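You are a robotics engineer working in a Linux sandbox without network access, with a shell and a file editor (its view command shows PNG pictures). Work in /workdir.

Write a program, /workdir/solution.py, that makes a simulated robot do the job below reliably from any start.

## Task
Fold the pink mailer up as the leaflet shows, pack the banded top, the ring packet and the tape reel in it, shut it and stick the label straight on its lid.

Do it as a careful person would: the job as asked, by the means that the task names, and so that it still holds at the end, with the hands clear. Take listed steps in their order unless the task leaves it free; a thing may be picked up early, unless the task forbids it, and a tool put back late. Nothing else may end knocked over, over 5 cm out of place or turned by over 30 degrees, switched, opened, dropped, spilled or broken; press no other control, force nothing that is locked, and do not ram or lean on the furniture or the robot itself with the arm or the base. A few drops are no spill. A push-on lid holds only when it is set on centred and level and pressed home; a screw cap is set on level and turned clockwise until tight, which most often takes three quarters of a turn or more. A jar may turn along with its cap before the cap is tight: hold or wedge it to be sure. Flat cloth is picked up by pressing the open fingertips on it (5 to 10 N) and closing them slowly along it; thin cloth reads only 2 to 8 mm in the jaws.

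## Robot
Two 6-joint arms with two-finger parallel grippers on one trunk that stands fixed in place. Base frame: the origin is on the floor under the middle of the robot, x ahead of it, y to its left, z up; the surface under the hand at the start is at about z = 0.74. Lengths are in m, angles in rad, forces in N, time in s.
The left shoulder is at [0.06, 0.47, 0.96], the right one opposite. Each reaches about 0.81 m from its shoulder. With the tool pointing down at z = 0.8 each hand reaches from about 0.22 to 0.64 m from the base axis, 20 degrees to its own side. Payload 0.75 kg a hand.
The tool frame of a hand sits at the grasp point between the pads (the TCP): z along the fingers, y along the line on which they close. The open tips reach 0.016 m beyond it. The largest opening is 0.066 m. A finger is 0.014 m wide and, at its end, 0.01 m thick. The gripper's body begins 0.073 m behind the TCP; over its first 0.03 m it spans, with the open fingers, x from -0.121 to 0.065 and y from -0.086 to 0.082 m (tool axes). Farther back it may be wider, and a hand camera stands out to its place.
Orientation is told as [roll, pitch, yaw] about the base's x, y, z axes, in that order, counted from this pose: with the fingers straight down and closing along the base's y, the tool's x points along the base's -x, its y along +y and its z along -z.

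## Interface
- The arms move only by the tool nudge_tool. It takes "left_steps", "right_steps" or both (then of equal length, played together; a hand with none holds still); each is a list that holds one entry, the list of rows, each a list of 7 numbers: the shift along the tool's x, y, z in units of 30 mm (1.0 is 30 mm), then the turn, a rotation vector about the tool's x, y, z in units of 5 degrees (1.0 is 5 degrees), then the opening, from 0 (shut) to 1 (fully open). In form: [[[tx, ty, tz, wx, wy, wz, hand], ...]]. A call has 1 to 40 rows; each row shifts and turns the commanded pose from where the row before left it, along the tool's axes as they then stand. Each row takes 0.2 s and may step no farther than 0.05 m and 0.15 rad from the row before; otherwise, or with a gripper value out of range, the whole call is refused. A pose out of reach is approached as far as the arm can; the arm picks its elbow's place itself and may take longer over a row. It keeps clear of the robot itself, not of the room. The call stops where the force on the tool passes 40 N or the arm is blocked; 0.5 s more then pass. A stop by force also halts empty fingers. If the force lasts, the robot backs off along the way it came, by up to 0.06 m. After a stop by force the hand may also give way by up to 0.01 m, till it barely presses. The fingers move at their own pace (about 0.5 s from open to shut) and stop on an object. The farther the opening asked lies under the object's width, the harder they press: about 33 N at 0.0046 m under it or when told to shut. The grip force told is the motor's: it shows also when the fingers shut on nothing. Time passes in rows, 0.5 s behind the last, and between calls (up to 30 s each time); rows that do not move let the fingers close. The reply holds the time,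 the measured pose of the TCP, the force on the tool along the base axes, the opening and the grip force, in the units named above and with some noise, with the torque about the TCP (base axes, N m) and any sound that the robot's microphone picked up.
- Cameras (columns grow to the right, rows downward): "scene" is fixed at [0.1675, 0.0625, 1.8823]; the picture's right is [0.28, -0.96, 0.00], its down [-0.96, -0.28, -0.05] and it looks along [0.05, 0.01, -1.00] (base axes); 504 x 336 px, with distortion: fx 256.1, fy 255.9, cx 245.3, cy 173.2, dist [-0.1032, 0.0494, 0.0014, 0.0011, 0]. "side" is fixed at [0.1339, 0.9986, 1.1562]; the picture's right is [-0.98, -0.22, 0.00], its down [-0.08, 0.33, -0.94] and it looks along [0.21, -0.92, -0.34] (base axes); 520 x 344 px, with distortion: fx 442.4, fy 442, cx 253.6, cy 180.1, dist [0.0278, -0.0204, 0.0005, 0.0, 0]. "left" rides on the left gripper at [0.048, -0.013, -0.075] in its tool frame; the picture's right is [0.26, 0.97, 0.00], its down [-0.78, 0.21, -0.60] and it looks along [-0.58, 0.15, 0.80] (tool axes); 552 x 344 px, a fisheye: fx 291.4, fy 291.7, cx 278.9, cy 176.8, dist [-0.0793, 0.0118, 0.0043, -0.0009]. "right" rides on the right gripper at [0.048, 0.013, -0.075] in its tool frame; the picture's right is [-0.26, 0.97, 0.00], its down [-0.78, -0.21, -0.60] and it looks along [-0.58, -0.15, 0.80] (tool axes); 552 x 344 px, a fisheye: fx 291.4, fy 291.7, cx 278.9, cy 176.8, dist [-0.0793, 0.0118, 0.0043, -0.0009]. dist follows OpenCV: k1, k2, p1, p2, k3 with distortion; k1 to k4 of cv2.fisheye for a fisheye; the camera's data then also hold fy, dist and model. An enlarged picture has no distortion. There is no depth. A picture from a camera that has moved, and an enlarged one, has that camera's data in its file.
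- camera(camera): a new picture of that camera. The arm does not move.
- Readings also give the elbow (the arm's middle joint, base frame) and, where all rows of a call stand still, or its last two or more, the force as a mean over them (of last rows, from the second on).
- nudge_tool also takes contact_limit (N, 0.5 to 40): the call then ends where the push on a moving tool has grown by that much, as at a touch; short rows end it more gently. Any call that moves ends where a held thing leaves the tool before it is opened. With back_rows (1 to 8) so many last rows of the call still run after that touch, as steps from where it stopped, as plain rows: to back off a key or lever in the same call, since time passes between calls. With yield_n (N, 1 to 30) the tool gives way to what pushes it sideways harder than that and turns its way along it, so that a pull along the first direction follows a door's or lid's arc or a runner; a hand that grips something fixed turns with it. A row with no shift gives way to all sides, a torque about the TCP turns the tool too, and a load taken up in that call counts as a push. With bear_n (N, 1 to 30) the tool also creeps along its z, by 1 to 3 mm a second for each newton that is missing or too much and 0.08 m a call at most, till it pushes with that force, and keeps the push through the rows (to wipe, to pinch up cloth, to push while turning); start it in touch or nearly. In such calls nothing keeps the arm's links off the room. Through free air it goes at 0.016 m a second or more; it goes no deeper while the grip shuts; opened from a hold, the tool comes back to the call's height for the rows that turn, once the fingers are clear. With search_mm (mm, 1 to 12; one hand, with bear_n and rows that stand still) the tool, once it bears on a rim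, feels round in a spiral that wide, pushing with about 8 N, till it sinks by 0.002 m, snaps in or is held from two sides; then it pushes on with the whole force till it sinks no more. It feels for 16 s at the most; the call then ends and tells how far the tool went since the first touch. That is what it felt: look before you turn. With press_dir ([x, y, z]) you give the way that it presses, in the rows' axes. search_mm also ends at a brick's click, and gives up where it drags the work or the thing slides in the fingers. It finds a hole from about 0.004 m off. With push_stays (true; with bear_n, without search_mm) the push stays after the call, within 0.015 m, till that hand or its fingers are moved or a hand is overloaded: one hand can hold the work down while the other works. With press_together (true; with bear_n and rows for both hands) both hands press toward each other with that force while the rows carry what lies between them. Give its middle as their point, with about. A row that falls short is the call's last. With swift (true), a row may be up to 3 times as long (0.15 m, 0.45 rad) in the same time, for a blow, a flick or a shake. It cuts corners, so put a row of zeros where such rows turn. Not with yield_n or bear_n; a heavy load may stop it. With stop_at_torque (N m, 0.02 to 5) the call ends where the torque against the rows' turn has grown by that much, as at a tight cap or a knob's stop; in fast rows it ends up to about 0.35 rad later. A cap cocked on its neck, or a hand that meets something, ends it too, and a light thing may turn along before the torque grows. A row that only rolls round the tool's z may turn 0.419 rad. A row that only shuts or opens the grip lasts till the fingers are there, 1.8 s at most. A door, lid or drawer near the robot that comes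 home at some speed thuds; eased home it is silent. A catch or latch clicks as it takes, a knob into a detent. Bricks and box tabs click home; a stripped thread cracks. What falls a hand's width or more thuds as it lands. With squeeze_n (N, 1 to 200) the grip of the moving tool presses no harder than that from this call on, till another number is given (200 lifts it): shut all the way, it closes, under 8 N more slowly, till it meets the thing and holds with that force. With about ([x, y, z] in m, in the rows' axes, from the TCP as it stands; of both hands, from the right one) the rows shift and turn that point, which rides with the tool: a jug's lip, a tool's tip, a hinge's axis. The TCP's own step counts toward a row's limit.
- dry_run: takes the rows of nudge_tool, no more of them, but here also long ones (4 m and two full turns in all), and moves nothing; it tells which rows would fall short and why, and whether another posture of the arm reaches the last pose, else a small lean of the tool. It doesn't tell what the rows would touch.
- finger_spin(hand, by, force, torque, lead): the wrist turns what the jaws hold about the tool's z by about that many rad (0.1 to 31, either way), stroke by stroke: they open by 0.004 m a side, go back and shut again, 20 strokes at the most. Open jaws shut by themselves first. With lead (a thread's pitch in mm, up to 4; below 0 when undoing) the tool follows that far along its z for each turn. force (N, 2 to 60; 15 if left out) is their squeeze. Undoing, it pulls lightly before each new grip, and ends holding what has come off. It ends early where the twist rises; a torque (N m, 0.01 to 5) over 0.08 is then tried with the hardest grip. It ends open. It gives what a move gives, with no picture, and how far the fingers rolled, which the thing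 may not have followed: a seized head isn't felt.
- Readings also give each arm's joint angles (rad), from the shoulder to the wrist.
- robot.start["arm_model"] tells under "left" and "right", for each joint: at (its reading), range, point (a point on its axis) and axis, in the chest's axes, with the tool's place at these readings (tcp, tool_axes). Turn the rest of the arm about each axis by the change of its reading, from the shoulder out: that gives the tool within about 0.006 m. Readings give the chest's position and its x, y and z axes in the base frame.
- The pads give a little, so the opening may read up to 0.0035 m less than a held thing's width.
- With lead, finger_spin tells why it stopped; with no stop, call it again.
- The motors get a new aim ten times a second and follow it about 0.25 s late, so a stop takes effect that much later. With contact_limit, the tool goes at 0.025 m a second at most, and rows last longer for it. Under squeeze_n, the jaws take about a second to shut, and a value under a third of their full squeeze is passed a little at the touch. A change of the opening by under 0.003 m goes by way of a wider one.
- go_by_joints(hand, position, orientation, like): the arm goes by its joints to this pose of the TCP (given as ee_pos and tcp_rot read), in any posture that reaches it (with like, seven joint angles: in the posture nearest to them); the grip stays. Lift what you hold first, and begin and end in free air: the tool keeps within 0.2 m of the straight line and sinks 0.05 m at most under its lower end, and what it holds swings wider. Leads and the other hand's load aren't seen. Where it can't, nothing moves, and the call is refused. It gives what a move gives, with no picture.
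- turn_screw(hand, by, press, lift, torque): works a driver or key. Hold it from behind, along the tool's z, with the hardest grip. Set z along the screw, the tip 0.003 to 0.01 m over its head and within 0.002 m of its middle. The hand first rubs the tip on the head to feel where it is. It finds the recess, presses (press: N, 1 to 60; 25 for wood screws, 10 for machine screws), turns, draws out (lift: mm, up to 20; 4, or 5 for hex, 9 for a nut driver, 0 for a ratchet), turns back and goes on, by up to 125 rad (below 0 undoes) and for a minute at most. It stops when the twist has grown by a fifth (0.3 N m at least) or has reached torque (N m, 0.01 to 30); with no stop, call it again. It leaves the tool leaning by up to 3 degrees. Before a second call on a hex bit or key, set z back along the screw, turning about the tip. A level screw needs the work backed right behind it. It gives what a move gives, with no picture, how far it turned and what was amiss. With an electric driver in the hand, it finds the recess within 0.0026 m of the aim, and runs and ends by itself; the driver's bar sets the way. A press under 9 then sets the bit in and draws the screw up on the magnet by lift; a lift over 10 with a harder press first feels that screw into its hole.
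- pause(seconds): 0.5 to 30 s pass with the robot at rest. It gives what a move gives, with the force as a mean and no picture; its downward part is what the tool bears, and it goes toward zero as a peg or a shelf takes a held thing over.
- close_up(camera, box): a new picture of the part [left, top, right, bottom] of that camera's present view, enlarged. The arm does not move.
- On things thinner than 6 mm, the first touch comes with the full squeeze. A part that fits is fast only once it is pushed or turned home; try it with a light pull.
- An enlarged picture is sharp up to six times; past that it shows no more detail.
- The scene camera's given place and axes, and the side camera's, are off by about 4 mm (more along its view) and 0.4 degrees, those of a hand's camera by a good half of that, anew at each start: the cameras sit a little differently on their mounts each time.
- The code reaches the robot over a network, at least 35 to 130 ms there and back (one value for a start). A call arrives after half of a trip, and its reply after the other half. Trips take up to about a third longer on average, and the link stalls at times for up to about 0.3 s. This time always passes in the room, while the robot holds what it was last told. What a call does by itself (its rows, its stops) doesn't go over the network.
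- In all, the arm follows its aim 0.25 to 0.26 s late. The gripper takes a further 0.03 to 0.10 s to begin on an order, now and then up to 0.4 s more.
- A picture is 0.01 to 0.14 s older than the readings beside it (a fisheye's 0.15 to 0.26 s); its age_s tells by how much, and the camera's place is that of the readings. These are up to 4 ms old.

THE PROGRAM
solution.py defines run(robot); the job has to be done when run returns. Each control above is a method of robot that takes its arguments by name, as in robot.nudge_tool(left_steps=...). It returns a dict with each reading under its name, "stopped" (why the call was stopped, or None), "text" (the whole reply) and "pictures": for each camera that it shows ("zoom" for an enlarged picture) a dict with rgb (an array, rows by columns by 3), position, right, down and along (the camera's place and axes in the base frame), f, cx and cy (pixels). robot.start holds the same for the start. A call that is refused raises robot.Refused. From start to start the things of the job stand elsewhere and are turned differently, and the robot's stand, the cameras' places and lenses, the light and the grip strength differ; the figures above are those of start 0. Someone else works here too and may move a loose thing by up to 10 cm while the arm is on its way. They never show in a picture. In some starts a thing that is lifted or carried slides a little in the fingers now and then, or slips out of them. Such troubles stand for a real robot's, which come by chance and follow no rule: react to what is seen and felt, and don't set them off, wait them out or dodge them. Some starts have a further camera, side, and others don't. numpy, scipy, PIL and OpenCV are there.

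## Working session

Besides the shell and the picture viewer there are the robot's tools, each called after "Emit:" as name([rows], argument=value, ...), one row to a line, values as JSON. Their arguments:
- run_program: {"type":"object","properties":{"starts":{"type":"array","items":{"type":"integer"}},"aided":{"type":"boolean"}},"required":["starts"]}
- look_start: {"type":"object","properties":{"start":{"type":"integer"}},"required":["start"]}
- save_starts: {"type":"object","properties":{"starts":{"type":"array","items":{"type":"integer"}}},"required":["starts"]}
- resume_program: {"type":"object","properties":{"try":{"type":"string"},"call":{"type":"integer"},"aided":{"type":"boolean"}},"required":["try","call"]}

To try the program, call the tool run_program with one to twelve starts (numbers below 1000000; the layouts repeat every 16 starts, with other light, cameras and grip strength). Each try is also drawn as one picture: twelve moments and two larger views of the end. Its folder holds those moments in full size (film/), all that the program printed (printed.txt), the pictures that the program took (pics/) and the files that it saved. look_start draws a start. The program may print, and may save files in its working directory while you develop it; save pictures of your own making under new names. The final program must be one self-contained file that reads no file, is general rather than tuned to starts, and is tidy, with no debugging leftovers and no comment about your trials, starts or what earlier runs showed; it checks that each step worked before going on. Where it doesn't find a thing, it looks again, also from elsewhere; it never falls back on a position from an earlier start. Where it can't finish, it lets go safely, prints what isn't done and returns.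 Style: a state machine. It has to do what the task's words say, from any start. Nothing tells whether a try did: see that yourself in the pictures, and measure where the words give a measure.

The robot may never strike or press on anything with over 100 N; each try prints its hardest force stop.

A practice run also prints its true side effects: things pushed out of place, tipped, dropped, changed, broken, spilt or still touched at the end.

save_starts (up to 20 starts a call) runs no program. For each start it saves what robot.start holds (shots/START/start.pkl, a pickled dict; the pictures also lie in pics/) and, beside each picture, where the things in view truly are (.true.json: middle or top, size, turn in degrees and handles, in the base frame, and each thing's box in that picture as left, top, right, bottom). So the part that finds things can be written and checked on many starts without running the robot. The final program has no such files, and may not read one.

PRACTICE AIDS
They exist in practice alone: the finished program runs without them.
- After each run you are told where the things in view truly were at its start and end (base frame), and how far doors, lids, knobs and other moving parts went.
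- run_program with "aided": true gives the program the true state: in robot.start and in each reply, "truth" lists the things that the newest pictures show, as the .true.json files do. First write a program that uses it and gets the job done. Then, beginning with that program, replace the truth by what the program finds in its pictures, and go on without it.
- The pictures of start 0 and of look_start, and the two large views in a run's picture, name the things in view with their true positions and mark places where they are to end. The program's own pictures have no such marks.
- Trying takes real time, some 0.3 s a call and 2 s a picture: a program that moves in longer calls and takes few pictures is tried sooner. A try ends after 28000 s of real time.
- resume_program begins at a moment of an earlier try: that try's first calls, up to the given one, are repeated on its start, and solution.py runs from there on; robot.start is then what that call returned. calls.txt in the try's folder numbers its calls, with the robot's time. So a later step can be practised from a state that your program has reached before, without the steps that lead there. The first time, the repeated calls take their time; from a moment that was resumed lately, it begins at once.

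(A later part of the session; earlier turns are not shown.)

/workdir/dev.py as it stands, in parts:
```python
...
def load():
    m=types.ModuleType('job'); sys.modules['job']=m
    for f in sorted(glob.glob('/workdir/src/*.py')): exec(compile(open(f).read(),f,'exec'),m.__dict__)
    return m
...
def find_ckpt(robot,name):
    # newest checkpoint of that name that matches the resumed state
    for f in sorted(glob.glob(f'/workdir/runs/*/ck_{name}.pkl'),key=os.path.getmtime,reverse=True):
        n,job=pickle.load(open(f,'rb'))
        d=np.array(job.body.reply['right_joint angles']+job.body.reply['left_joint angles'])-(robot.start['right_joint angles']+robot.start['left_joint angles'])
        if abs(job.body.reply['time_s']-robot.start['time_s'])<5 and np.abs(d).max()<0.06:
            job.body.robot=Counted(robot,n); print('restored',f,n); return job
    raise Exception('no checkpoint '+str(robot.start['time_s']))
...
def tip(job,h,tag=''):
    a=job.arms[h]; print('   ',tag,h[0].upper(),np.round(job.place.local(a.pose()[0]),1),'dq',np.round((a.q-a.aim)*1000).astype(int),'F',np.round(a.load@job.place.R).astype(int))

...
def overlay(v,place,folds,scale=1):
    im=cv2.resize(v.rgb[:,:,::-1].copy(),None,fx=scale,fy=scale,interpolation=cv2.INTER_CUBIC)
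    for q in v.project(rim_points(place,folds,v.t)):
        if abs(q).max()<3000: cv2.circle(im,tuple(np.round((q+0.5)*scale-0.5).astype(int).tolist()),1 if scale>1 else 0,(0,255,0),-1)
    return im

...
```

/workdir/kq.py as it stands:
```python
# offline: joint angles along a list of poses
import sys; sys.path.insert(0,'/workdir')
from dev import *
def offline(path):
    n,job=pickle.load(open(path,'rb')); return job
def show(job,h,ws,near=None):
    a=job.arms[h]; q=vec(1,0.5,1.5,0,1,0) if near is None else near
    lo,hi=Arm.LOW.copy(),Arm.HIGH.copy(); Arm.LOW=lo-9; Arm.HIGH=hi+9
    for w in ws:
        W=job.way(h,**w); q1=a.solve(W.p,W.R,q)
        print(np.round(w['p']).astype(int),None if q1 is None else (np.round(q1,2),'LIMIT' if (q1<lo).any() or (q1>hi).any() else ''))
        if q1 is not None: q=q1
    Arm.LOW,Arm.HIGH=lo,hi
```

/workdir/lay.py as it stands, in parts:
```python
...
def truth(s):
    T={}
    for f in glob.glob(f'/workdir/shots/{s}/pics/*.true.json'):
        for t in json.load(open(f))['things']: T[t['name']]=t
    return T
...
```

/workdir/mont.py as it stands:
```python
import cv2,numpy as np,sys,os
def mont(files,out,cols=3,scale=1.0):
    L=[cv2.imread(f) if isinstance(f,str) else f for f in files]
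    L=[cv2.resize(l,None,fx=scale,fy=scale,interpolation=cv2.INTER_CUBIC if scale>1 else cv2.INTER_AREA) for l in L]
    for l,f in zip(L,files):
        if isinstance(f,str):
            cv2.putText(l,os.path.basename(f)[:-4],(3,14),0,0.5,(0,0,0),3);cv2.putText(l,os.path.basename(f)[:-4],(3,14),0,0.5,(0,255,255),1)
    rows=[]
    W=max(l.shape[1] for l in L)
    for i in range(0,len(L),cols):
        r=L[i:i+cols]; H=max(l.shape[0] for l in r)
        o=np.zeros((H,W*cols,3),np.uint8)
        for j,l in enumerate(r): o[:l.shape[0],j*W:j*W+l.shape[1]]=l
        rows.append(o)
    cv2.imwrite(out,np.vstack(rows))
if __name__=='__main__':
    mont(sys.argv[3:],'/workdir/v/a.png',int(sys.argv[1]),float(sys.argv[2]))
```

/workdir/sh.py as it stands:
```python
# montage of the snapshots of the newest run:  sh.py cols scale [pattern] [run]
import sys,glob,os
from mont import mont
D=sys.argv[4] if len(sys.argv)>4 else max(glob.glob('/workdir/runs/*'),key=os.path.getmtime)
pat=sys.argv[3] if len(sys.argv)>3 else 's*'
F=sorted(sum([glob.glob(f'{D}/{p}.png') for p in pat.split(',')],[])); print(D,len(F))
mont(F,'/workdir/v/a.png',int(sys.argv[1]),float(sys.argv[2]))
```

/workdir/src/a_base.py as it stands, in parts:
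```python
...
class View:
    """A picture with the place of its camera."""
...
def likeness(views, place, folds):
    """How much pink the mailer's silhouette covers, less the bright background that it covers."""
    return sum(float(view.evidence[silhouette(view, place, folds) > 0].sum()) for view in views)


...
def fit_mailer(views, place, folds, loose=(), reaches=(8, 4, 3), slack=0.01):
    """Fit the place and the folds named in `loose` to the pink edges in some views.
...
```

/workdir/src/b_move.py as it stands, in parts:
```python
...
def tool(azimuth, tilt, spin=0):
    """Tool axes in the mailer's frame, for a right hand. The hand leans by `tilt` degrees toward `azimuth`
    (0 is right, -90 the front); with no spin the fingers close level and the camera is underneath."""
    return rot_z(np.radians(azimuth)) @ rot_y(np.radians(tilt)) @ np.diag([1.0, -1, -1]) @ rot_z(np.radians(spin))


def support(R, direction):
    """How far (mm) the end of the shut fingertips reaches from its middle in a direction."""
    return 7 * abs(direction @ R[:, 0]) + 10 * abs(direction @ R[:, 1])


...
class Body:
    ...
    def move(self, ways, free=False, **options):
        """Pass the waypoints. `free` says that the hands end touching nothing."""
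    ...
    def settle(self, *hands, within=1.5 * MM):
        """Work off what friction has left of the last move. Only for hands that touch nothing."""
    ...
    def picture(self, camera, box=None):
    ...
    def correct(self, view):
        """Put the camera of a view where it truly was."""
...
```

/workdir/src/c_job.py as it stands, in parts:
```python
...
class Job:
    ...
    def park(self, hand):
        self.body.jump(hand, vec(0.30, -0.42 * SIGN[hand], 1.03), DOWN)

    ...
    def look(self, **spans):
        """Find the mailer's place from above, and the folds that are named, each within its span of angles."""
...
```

Emit:
resume_program(try="021_start5", call=52, aided=true)

```text
start 5: the program crashed; ended at 201 s after 63 calls; force stops 0; side effects: order box left inner is still touched; picture: runs/034_start5/film.png
truly, at the start (base frame, m): pink mailer middle [0.334, 0.048, 0.741], turned -101.0 degrees; banded top middle [0.447, 0.372, 0.757], turned -83.0 degrees; pink mailer inside top [0.338, 0.047, 0.743], turned -101.0 degrees; ring packet middle [0.372, 0.389, 0.757], turned -95.0 degrees; tape reel middle [0.304, 0.341, 0.757], turned -87.0 degrees; label middle [0.325, -0.325, 0.815], turned -90.0 degrees; small green board middle [0.378, 0.369, 0.744], turned -87.0 degrees; pink mailer left inner wall middle [0.373, 0.243, 0.741], turned to 0.0 degrees (shut 90.0, open 0.0); pink mailer left wall top middle [0.365, 0.205, 0.741], turned to 0.0 degrees (shut 90.0, open 0.0); pink mailer right outer wall middle [0.31, -0.07, 0.741], turned to -0.0 degrees (shut 90.0, open 0.0); pink mailer right front ear middle [0.232, -0.035, 0.741], turned to -0.0 degrees (shut 90.0, open 0.0); pink mailer right wall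 top middle [0.302, -0.109, 0.741], turned to 0.0 degrees (shut 90.0, open 0.0); pink mailer front wall middle [0.25, 0.065, 0.741], turned to -0.0 degrees (shut 90.0, open 0.0); pink mailer left outer wall middle [0.357, 0.166, 0.741], turned to -0.0 degrees (shut 90.0, open 0.0); pink mailer right back ear middle [0.396, -0.068, 0.741], turned to 0.0 degrees (shut 90.0, open 0.0); pink mailer right inner wall middle [0.295, -0.147, 0.741], turned to 0.0 degrees (shut 90.0, open 0.0)
truly, at the end (base frame, m): pink mailer middle [0.381, 0.014, 0.742], turned -97.0 degrees; banded top middle [0.447, 0.372, 0.757], turned -83.0 degrees; pink mailer inside top [0.385, 0.014, 0.743], turned -97.0 degrees; ring packet middle [0.372, 0.389, 0.757], turned -95.0 degrees; tape reel middle [0.304, 0.341, 0.757], turned -87.0 degrees; label middle [0.325, -0.325, 0.815], turned -90.0 degrees; pink mailer left inner wall middle [0.405, 0.211, 0.741], turned to 0.2 degrees (shut 90.0, open 0.0); pink mailer left wall top middle [0.4, 0.173, 0.741], turned to -0.1 degrees (shut 90.0, open 0.0); pink mailer left outer wall middle [0.395, 0.133, 0.742], turned to -0.0 degrees (shut 90.0, open 0.0); pink mailer left back ear middle [0.452, 0.108, 0.775], turned to -1.1 degrees (shut 90.0, open 0.0); pink mailer left front ear middle [0.31, 0.125, 0.742], turned to 1.1 degrees (shut 90.0, open 0.0); small green board middle [0.378, 0.369, 0.744], turned -87.0 degrees; pink mailer left lid wing middle [0.475, 0.102, 0.856], turned to 0.0 degrees (shut 90.0, open 0.0); pink mailer right front ear middle [0.286, -0.077, 0.742], turned to 0.0 degrees (shut 90.0, open 0.0); pink mailer right inner wall middle [0.358, -0.183, 0.742], turned to -0.0 degrees (shut 90.0, open 0.0); pink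 mailer right wall top middle [0.363, -0.145, 0.742], turned to 0.0 degrees (shut 90.0, open 0.0)
truly, parts that move: pink mailer left inner wall turns from 90 (shut) to 0 (open) degrees: 0 at the start, -0.3 to 0.6 on the way, 0.2 at the end; pink mailer left wall top turns from 90 (shut) to 0 (open) degrees: 0 at the start, -0.6 to 0.1 on the way, -0.1 at the end; pink mailer right outer wall turns from 90 (shut) to 0 (open) degrees: -0 at the start, -0 to -0 on the way, 0 at the end; pink mailer right front ear turns from 90 (shut) to 0 (open) degrees: -0 at the start, -0 to -0 on the way, 0 at the end; pink mailer right wall top turns from 90 (shut) to 0 (open) degrees: 0 at the start, 0 to 0.1 on the way, 0 at the end; pink mailer front wall turns from 90 (shut) to 0 (open) degrees: -0 at the start, -0 to 0.1 on the way, 0.1 at the end; pink mailer left outer wall turns from 90 (shut) to 0 (open) degrees: -0 at the start, -0 to 2.3 on the way, -0 at the end; pink mailer right back ear turns from 90 (shut) to 0 (open) degrees: 0 at the start, -3.8 to 0 on the way, -1.1 at the end
 near: r:fing-right wing=3 r:rail-plate=5 r:rail-right wing=6
  look [-11.3  -0.6  -2.8] 281 {'back': '79.8+-0.2', 'lid': '1.4+-0.3'}
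[86] 02 free: L[-205 1 4] e[ 1 -1 0] F[-1 -1 25] w53 R[141 86 172] e[0 1 0] F[-5 5 -4] w66  LBE=-1 LFE=1 LIW=1 RBE=-1 | box [-5 -7  2] yaw 0.2 tilt 0
  look [-14.3  -0.3  -1.2] 302 {'back': '73.7+-0.1'}
== checkpoint back2: call 90, t=158.5
  look [ 0.2 -0.2 -0. ] 325 {'front': '-0.0+-1.5'}
  [99] near: r:brk-plate=4
  [103] near: r:brk-plate=-6
  [103] right hand out of reach, approached as far as the arm can: row 2 (row 2: the arm would meet the robot's body; short by 0.003 m and 0.0 rad)
  [104] near: r:brk-plate=-6 l:rail-Rrail=-1 l:rail-Rcam=3
[105] 03 front: L[-12 -4 4] e[-1 0 -2] F[-5 -6 23] w0 R[ 38 -67 63] e[-2 -1 9] F[ 8 -3 2] w0  BW=74 LBE=-1 LFE=1 RBE=-1 | box [-6 -6  1] yaw 0.3 tilt 0
  [106] near: l:rail-Rrail=4
  look [ 1.4 -1.5  0.3] 318 {'front': '-1.0+-1.5'}
== checkpoint front1: call 114, t=200.9
Traceback (most recent call last):
  File "solution.py", line 18, in run
    job.crease_front(146)
    ~~~~~~~~~~~~~~~~^^^^^
  File "/workdir/src/c_job.py", line 264, in crease_front
    self.fly("right", entry["p"] + [0, -15, 80], entry["R"], vec(1, 0.5, 1.5, 0, 1, -2))
    ~~~~~~~~^^^^^^^^^^^^^^^^^^^^^^^^^^^^^^^^^^^^^^^^^^^^^^^^^^^^^^^^^^^^^^^^^^^^^^^^^^^^
  File "/workdir/src/c_job.py", line 34, in fly
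    self.body.jump(hand, way.p, way.R, like)
    ~~~~~~~~~~~~~~^^^^^^^^^^^^^^^^^^^^^^^^^^
  File "/workdir/src/b_move.py", line 69, in jump
    self.call("go_by_joints", hand=hand, position=tcp.tolist(), like=np.insert(command, 2, 0).tolist(),
    ~~~~~~~~~^^^^^^^^^^^^^^^^^^^^^^^^^^^^^^^^^^^^^^^^^^^^^^^^^^^^^^^^^^^^^^^^^^^^^^^^^^^^^^^^^^^^^^^^^^
  File "/workdir/src/b_move.py", line 54, in call
    reply = getattr(self.robot, name)(**arguments)
  File "/workdir/dev.py", line 15, in g
    r=f(**a)
Refused: it found no way there; nothing moved
```

```bash
cd /workdir; head -12 runs/034_start5/printed.txt | cut -c1-200; python sh.py 3 0.8 's*'
```

```text
restored /workdir/runs/021_start5/ck_square.pkl 52
  look [ 2.5 -0.2 -0.8] 312 {'back': '-0.2+-0.2'}
  [65] near: r:fing-right wing=-1
  look [ 1.4 -0.5  0.8] 223 {'back': '-0.4+-0.2'}
== checkpoint back1: call 74, t=110.3
  [77] near: r:fing-right wing=-1 r:rail-plate=3 r:fing-lid=4
[80] 01 over: L[-204 -1 3] e[ 1 -1 0] F[-3 -2 23] w53 R[ 65 -46 54] e[0 4 3] F[0 2 5] w40  BW=136 LIW=1 LWT=-1 L=1 RBE=-1 | box [ -4 -18   2] yaw -2.6 tilt 0
  [82] near: r:fing-right wing=3 r:rail-plate=5 r:rail-right wing=6
  look [-11.3  -0.6  -2.8] 281 {'back': '79.8+-0.2', 'lid': '1.4+-0.3'}
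[86] 02 free: L[-205 1 4] e[ 1 -1 0] F[-1 -1 25] w53 R[141 86 172] e[0 1 0] F[-5 5 -4] w66  LBE=-1 LFE=1 LIW=1 RBE=-1 | box [-5 -7  2] yaw 0.2 tilt 0
  look [-14.3  -0.3  -1.2] 302 {'back': '73.7+-0.1'}
== checkpoint back2: call 90, t=158.5
/workdir/runs/034_start5 5
```

View /workdir/v/a.png

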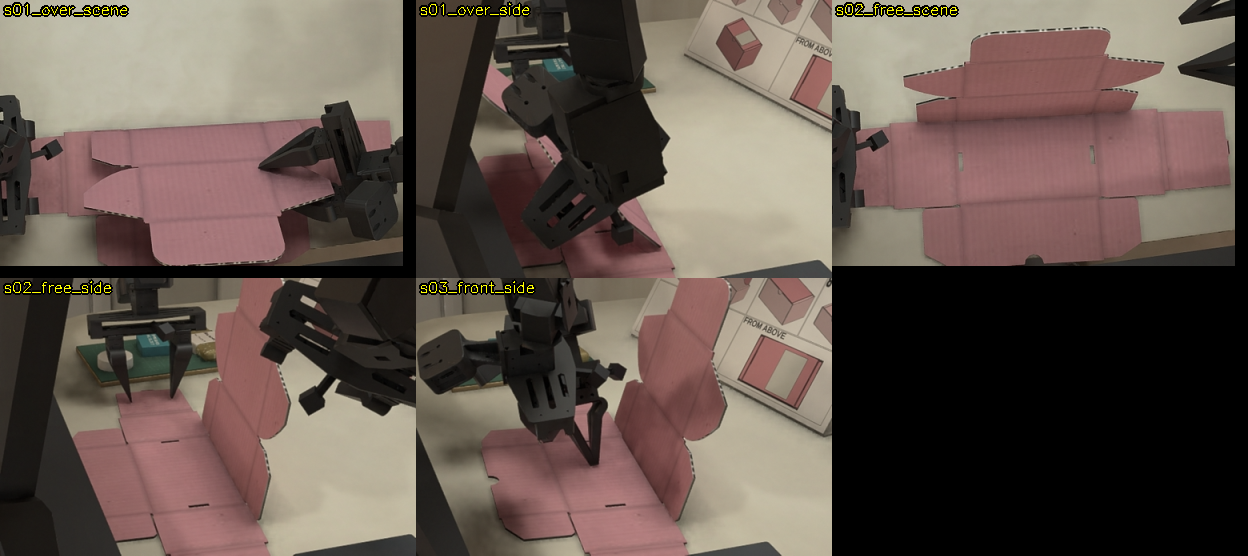

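```bash
cd /workdir; ls runs/034_start5/pics | head -30; cat >> dev.py <<'E'
def run_view(job,path):
    d=json.load(open(path[:-4]+'.json')); v=View(dict(d,rgb=cv2.imread(path)[:,:,::-1].copy())); v.camera='scene'; job.body.correct(v); return v
E
cat > t2.py <<'E'
from kq import *
import glob
job=offline('runs/034_start5/ck_back1.pkl')
F=sorted(glob.glob('runs/034_start5/pics/*zoom.png')); print(F[:6])
E
python t2.py
```

```text
065_zoom.json
065_zoom.png
072_zoom.json
072_zoom.png
088_zoom.json
088_zoom.png
099_side.json
099_side.png
100_zoom.json
100_zoom.png
101_zoom.json
101_zoom.png
106_zoom.json
106_zoom.png
107_zoom.json
107_zoom.png
108_zoom.json
108_zoom.png
113_zoom.json
113_zoom.png
121_zoom.json
121_zoom.png
130_zoom.json
130_zoom.png
135_zoom.json
135_zoom.png
['runs/034_start5/pics/065_zoom.png', 'runs/034_start5/pics/072_zoom.png', 'runs/034_start5/pics/088_zoom.png', 'runs/034_start5/pics/100_zoom.png', 'runs/034_start5/pics/101_zoom.png', 'runs/034_start5/pics/106_zoom.png']
```

```bash
cd /workdir; cat > t2.py <<'E'
from kq import *
from mont import mont
job=offline('runs/034_start5/ck_back1.pkl')
v=run_view(job,'runs/034_start5/pics/088_zoom.png')
print(job.place.x,[(a,int(likeness([v],job.place,{'back':a}))) for a in range(0,46,3)])
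for a0 in (0,5,11,20):
    p,f,d,n=fit_mailer([v],job.place,{'back':a0},['back'],(6,4,3)); print(a0,p.x,f,n,likeness([v],p,f))
mont([overlay(v,job.place,job.folds,2),overlay(v,p,f,2)],'v/a.png',2,0.7)
E
python t2.py
```

```text
[ 0.326  0.016 -0.043] [(0, 37366), (3, 36819), (6, 36319), (9, 35881), (12, 35489), (15, 35178), (18, 34938), (21, 34768), (24, 34661), (27, 34664), (30, 34707), (33, 34750), (36, 34832), (39, 34851), (42, 34823), (45, 34775)]
0 [ 0.326  0.016 -0.043] {'back': np.float64(-0.3788562341360906)} 223 37441.0
5 [ 0.326  0.016 -0.043] {'back': np.float64(-0.38246614080418223)} 223 37441.0
11 [ 0.326  0.016 -0.043] {'back': np.float64(-0.38359854400206317)} 223 37438.0
20 [ 0.326  0.016 -0.043] {'back': np.float64(-0.38005018901413334)} 223 37441.0
```

View /workdir/v/a.png

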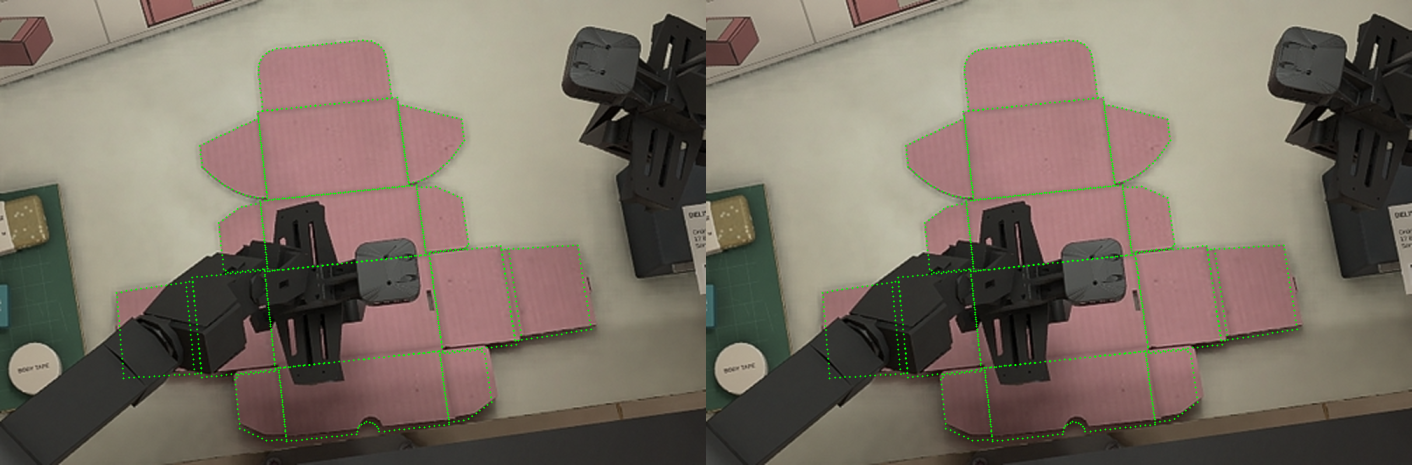

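```bash
cd /workdir; cat runs/034_start5/log.txt | tr -s ' ' | sed -n 3,26p; echo; cat runs/033_start5/log.txt | tr -s ' ' | sed -n 6,11p; cat runs/034_start5/film/* 2>/dev/null | head -0; ls runs/034_start5/film
```

```text
55 nudge_tool t=78.5 l p[289 37 767] F[-4 5 3] w0.4 r p[ 304 -414 1047] F[5 1 0] w0.0
56 nudge_tool t=79.2 l p[289 36 766] F[-4 5 4] w0.4 r p[ 304 -414 1047] F[4 2 1] w0.0
57 nudge_tool t=81.4 l p[290 34 757] F[-2 3 22] w0.4 r p[ 303 -415 1047] F[4 2 1] w0.0
59 go_by_joints t=83.6 l p[290 34 757] F[-1 2 22] w0.4 r p[502 -74 853] F[-8 -6 2] w0.0
60 nudge_tool t=85.5 l p[290 34 757] F[ 0 2 22] w0.4 r p[517 -72 766] F[-8 -6 2] w0.0
61 nudge_tool t=86.3 l p[290 34 757] F[-1 3 22] w0.4 r p[517 -73 766] F[ 5 4 -6] w0.0
62 nudge_tool t=87.0 l p[290 34 757] F[-1 2 21] w0.4 r p[515 -74 767] F[11 9 -5] w0.0
63 nudge_tool t=87.8 l p[290 34 757] F[ 0 3 22] w0.4 r p[517 -74 769] F[-6 -5 1] w0.0
64 nudge_tool t=89.3 l p[290 34 757] F[ 1 3 21] w0.4 r p[518 -73 757] F[-9 -7 9] w0.0
65 nudge_tool t=94.3 l p[290 34 757] F[-3 6 25] w0.4 r p[446 -69 883] F[12 6 -1] w0.0
66 nudge_tool t=97.2 l p[290 34 757] F[-5 8 28] w0.4 r p[ 416 -182 927] F[ 6 5 -1] w0.0
67 nudge_tool t=99.2 l p[309 30 756] F[-10 7 19] w0.4 r p[ 416 -182 927] F[ 7 5 -2] w0.0
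68 nudge_tool t=100.4 l p[309 30 757] F[ 4 -2 1] w0.4 r p[ 416 -182 927] F[ 6 4 -4] w0.0
69 nudge_tool t=102.8 l p[311 33 845] F[ 1 0 -5] w0.4 r p[ 416 -182 927] F[ 6 4 -2] w0.0
71 go_by_joints t=106.2 l p[329 233 845] F[ 6 -4 -3] w0.4 r p[ 415 -182 927] F[ 5 3 -3] w0.0
72 nudge_tool t=107.8 l p[328 234 768] F[ 1 -2 2] w52.5 r p[ 415 -182 928] F[ 5 3 -2] w0.0
73 nudge_tool t=108.5 l p[327 234 768] F[ 2 -2 1] w52.5 r p[ 415 -182 928] F[ 4 4 -2] w0.0
74 nudge_tool t=110.3 l p[326 234 758] F[ 0 1 20] w52.5 r p[ 415 -182 928] F[ 4 4 -1] w0.0
75 go_by_joints t=113.5 l p[326 234 758] F[ 1 0 22] w52.5 r p[ 414 -194 955] F[0 1 2] w0.0
76 nudge_tool t=118.3 l p[327 234 758] F[-1 2 23] w52.7 r p[484 -50 788] F[-6 -4 5] w66.0
77 nudge_tool t=124.2 l p[326 233 758] F[-2 3 23] w52.7 r p[270 -56 804] F[2 0 5] w39.7
81 pause t=144.9 l p[326 233 758] F[-1 2 24] w52.7 r p[268 -56 803] F[1 1 4] w40.0
82 nudge_tool t=149.2 l p[326 233 758] F[-4 2 25] w52.7 r p[383 -44 867] F[-6 -4 2] w66.0
83 nudge_tool t=151.3 l p[326 233 758] F[-1 1 25] w52.7 r p[ 380 -140 922] F[ 5 5 -4] w66.0

59 go_by_joints t=83.7 l p[290 34 757] F[-2 4 23] w0.4 r p[501 -73 852] F[-7 -6 1] w0.0
60 nudge_tool t=85.5 l p[290 34 757] F[-2 4 23] w0.4 r p[516 -71 766] F[-8 -6 3] w0.0
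61 nudge_tool t=86.2 l p[290 34 757] F[-2 4 23] w0.4 r p[516 -72 766] F[ 6 4 -5] w0.0
62 nudge_tool t=87.6 l p[290 34 757] F[-3 4 22] w0.4 r p[514 -73 758] F[-11 -8 12] w0.0
63 nudge_tool t=92.7 l p[290 34 757] F[-3 6 24] w0.4 r p[446 -69 882] F[11 6 -1] w0.0
64 nudge_tool t=95.5 l p[290 34 757] F[-4 7 26] w0.4 r p[ 414 -180 926] F[ 7 5 -2] w0.0
00_73s.png
01_78s.png
02_89s.png
03_94s.png
04_100s.png
05_114s.png
06_124s.png
07_155s.png
08_166s.png
09_176s.png
10_198s.png
11_201s.png
```

```bash
cd /workdir; python mont.py 3 0.6 runs/034_start5/film/0[2-7]*.png; cat runs/034_start5/calls.txt | sed -n 60,80p | paste - - - -
```

```text
60 85.5 s nudge_tool	61 86.3 s nudge_tool	62 87.0 s nudge_tool	63 87.8 s nudge_tool
64 89.3 s nudge_tool	65 94.3 s nudge_tool	66 97.2 s nudge_tool	67 99.2 s nudge_tool
68 100.4 s nudge_tool	69 102.8 s nudge_tool	70 102.8 s close_up	71 106.2 s go_by_joints
72 107.8 s nudge_tool	73 108.5 s nudge_tool	74 110.3 s nudge_tool	75 113.5 s go_by_joints
76 118.3 s nudge_tool	77 124.2 s nudge_tool	78 124.2 s camera	79 124.3 s close_up
80 124.4 s close_up			
```

View /workdir/v/a.png

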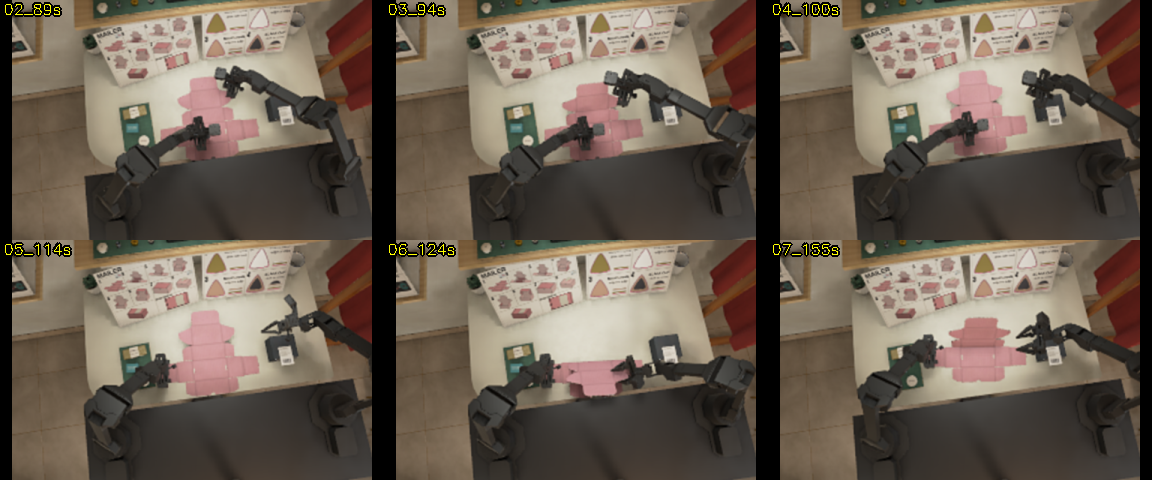

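```bash
cd /workdir; cat > solution.py <<'E'
import sys; sys.path.insert(0,'/workdir')
from dev import *
def run(robot):
    job=find_ckpt(robot,'square')
    b=job.body; h='right'; l='left'; a=job.arms[h]
    job.park(h)
    job.pin(l,vec(-20,-10,6),tool(0,33),0,18)
    job.look()
    hold=job.arms[l].force
    out=vec(1,0,0); edge=vec(232.8,-25,0)
    def height():
        b.picture('right'); t=b.robot.truth['pink mailer right inner wall']; return (t['centre'][2]-0.7413)*1000 if t['n']==b.robot.n else np.nan
    cfg={'corner':(tool(90,20,90),0),'pad flat':(tool(0,6,90),0.6),'pad corner':(tool(75,18,165),0.6)}
    for name,(R,grip) in cfg.items():
        if grip:
            f=1 if R[0,1]>0 else -1
            pts=np.array([(x,f*(33*grip+y),0) for x in(-7,7) for y in (0,10)])@R.T
            low=pts[:,2].min(); inner=pts[[0,2]]; c=inner[inner[:,2].argmin()]
            start=edge-[c[0],c[1],low+1]
        else: start=edge-EZ+out*support(R,out)+EZ*support(R,EZ)
        job.fly(h,start+[0,0,100],R)
        for P in (2,4,6,9):
          res=[]
          for k in range(2):
            job.go(h,dict(p=start+4*out+10*EZ,R=R,grip=grip),free=True); b.settle(h)
            job.go(h,dict(p=start+4*out,speed=0.02),dict(force=-4*EZ))
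            push=-P*out
            ways=[dict(p=start,force=push-4*EZ,rows=4),dict(force=push-EZ,rows=2),dict(p=start+5*EZ,force=push),dict(p=start+12*EZ-out,force=push),dict(p=start+20*EZ-2*out,force=push)]
            ways=[job.way(h,**w) for w in ways]
            b.move({h:ways,l:[Way(force=hold-0.5*w.force*[1,1,0]) for w in ways]})
            res.append('%.1f (tip %s)'%(height(),np.round(job.tip(h)-start).astype(int)))
            b.move({h:[job.way(h,start+20*EZ+out*8,force=0*EZ)],l:[Way(force=hold)]})
          print(name,P,res)
        job.go(h,dict(p=start+100*EZ))
E
```

```text
(no output)
```

Emit:
resume_program(try="021_start5", call=52, aided=true)

```text
start 5: the program crashed; ended at 185 s after 102 calls; force stops 1, the hardest at 40 N; side effects: order box is still touched; picture: runs/035_start5/film.png
truly, at the start (base frame, m): pink mailer middle [0.334, 0.048, 0.741], turned -101.0 degrees; banded top middle [0.447, 0.372, 0.757], turned -83.0 degrees; pink mailer inside top [0.338, 0.047, 0.743], turned -101.0 degrees; ring packet middle [0.372, 0.389, 0.757], turned -95.0 degrees; tape reel middle [0.304, 0.341, 0.757], turned -87.0 degrees; label middle [0.325, -0.325, 0.815], turned -90.0 degrees; small green board middle [0.378, 0.369, 0.744], turned -87.0 degrees; pink mailer left inner wall middle [0.373, 0.243, 0.741], turned to 0.0 degrees (shut 90.0, open 0.0); pink mailer left wall top middle [0.365, 0.205, 0.741], turned to 0.0 degrees (shut 90.0, open 0.0); pink mailer right outer wall middle [0.31, -0.07, 0.741], turned to -0.0 degrees (shut 90.0, open 0.0); pink mailer right front ear middle [0.232, -0.035, 0.741], turned to -0.0 degrees (shut 90.0, open 0.0); pink mailer right wall top middle [0.302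, -0.109, 0.741], turned to 0.0 degrees (shut 90.0, open 0.0); pink mailer front wall middle [0.25, 0.065, 0.741], turned to -0.0 degrees (shut 90.0, open 0.0); pink mailer left outer wall middle [0.357, 0.166, 0.741], turned to -0.0 degrees (shut 90.0, open 0.0); pink mailer right back ear middle [0.396, -0.068, 0.741], turned to 0.0 degrees (shut 90.0, open 0.0); pink mailer right inner wall middle [0.295, -0.147, 0.741], turned to 0.0 degrees (shut 90.0, open 0.0)
truly, at the end (base frame, m): pink mailer middle [0.305, 0.026, 0.741], turned -91.0 degrees; banded top middle [0.447, 0.372, 0.757], turned -83.0 degrees; pink mailer inside top [0.309, 0.026, 0.743], turned -91.0 degrees; ring packet middle [0.372, 0.389, 0.757], turned -95.0 degrees; tape reel middle [0.304, 0.341, 0.757], turned -87.0 degrees; label middle [0.325, -0.325, 0.815], turned -90.0 degrees; pink mailer right inner wall middle [0.3, -0.173, 0.742], turned to 0.3 degrees (shut 90.0, open 0.0); pink mailer right wall top middle [0.301, -0.134, 0.742], turned to 0.2 degrees (shut 90.0, open 0.0); pink mailer front wall middle [0.22, 0.028, 0.742], turned to 0.1 degrees (shut 90.0, open 0.0); pink mailer right outer wall middle [0.302, -0.094, 0.742], turned to 0.0 degrees (shut 90.0, open 0.0); pink mailer back wall middle [0.39, 0.024, 0.742], turned to 0.0 degrees (shut 90.0, open 0.0); pink mailer right front ear middle [0.218, -0.073, 0.742], turned to 0.0 degrees (shut 90.0, open 0.0); pink mailer right back ear middle [0.386, -0.078, 0.742], turned to 0.0 degrees (shut 90.0, open 0.0); pink mailer left front ear middle [0.223, 0.13, 0.742], turned to 0.1 degrees (shut 90.0, open 0.0); pink mailer left outer wall middle [0.308, 0.146, 0.742], turned to 0.1 degrees (shut 90.0, open 0.0);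 pink mailer left back ear middle [0.391, 0.125, 0.742], turned to 0.0 degrees (shut 90.0, open 0.0)
truly, parts that move: pink mailer left inner wall turns from 90 (shut) to 0 (open) degrees: 0 at the start, 0 to 0 on the way, 0 at the end; pink mailer left wall top turns from 90 (shut) to 0 (open) degrees: 0 at the start, 0 to 0.1 on the way, 0.1 at the end; pink mailer right outer wall turns from 90 (shut) to 0 (open) degrees: -0 at the start, -0 to 2.9 on the way, 0 at the end; pink mailer right front ear turns from 90 (shut) to 0 (open) degrees: -0 at the start, -0 to -0 on the way, 0 at the end; pink mailer right wall top turns from 90 (shut) to 0 (open) degrees: 0 at the start, -0.2 to 7.1 on the way, 0.2 at the end; pink mailer front wall turns from 90 (shut) to 0 (open) degrees: -0 at the start, -0 to 0.1 on the way, 0.1 at the end; pink mailer left outer wall turns from 90 (shut) to 0 (open) degrees: -0 at the start, -0 to 0.1 on the way, 0.1 at the end; pink mailer right back ear turns from 90 (shut) to 0 (open) degrees: 0 at the start, 0 to 0 on the way, 0 at the end
restored /workdir/runs/021_start5/ck_square.pkl 52
  look [ 2.   0.7 -0.8] 309 {}
corner 2 ['1.7 (tip [-6  0 19])', '2.7 (tip [-5 -1 20])']
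corner 4 ['2.7 (tip [-8 -2 20])', '2.7 (tip [-7 -2 20])']
corner 6 ['0.7 (tip [-8 -2 22])', '1.7 (tip [-11  -3  20])']
corner 9 ['0.7 (tip [-16  -5  24])', '0.7 (tip [-18  -6  22])']
pad flat 2 ['0.7 (tip [-4 -1 19])', '11.7 (tip [-1  1 19])']
pad flat 4 ['11.7 (tip [-2  0 19])', '8.7 (tip [-2  2 16])']
pad flat 6 ['11.7 (tip [-2 -1 19])', '11.7 (tip [-3  2 21])']
  [154] STOP stopped in row 7 (left hand): the force on the tool passed its limit at 40 N (the readings are from after the stop); the commanded pose is now the measured one
Traceback (most recent call last):
  File "solution.py", line 30, in run
    b.move({h:ways,l:[Way(force=hold-0.5*w.force*[1,1,0]) for w in ways]})
    ~~~~~~^^^^^^^^^^^^^^^^^^^^^^^^^^^^^^^^^^^^^^^^^^^^^^^^^^^^^^^^^^^^^^^^
  File "/workdir/src/b_move.py", line 116, in move
    raise Trouble("a move was stopped: %s" % reply["stopped"])
job.Trouble: a move was stopped: stopped in row 7 (left hand): the force on the tool passed its limit at 40 N (the readings are from after the stop); the commanded pose is now the measured one
```

```bash
cd /workdir; cat runs/035_start5/log.txt | tr -s ' ' | awk 'NR%9==0' | cut -c1-110; tail -8 runs/035_start5/log.txt | tr -s ' '; grep -c . runs/035_start5/log.txt
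```

```text
63 nudge_tool t=88.8 l p[285 15 756] F[-2 4 24] w0.4 r p[ 279 -220 777] F[ 6 5 -5] w0.0
74 nudge_tool t=100.4 l p[285 15 756] F[-3 6 25] w0.4 r p[ 277 -222 778] F[ 5 6 -5] w0.0
84 nudge_tool t=111.8 l p[285 15 756] F[-2 7 23] w0.4 r p[ 275 -204 779] F[ 1 0 -5] w0.0
95 nudge_tool t=121.8 l p[285 14 756] F[-4 6 24] w0.4 r p[ 277 -215 767] F[ 3 4 -6] w0.0
106 nudge_tool t=135.1 l p[285 14 756] F[-2 2 22] w0.4 r p[ 280 -213 856] F[ 1 1 -4] w0.0
116 nudge_tool t=146.7 l p[285 14 756] F[-1 3 24] w0.4 r p[ 265 -190 769] F[-3 -5 1] w39.9
127 nudge_tool t=158.0 l p[285 14 756] F[ 0 2 23] w0.4 r p[ 266 -194 780] F[ 4 5 -5] w39.9
137 nudge_tool t=167.2 l p[285 14 756] F[-1 3 23] w0.4 r p[ 264 -189 768] F[ 0 1 -5] w39.6
147 nudge_tool t=176.4 l p[285 14 756] F[ 0 3 23] w0.4 r p[ 265 -190 769] F[ 3 4 -6] w40.0
146 nudge_tool t=175.7 l p[285 14 756] F[ 0 3 24] w0.4 r p[ 264 -191 767] F[ 1 3 -8] w40.0
147 nudge_tool t=176.4 l p[285 14 756] F[ 0 3 23] w0.4 r p[ 265 -190 769] F[ 3 4 -6] w40.0
148 nudge_tool t=177.8 l p[286 14 756] F[-1 3 22] w0.4 r p[ 265 -191 759] F[-2 -2 13] w40.3
149 nudge_tool t=180.1 l p[285 14 756] F[-2 8 21] w0.4 r p[ 266 -184 779] F[-1 -6 -6] w40.8
151 nudge_tool t=181.2 l p[286 13 756] F[-3 6 27] w0.4 r p[ 266 -193 780] F[ 3 6 -5] w40.3
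152 nudge_tool t=181.9 l p[286 14 756] F[-3 8 26] w0.4 r p[ 264 -190 769] F[-3 -3 4] w40.3
153 nudge_tool t=183.3 l p[286 13 756] F[-3 6 25] w0.4 r p[ 265 -190 759] F[-2 -4 13] w40.2
154 nudge_tool t=185.1 l p[285 13 756] F[-2 2 4] w0.8 r p[ 265 -187 759] F[ 0 0 -2] w40.1
87
```

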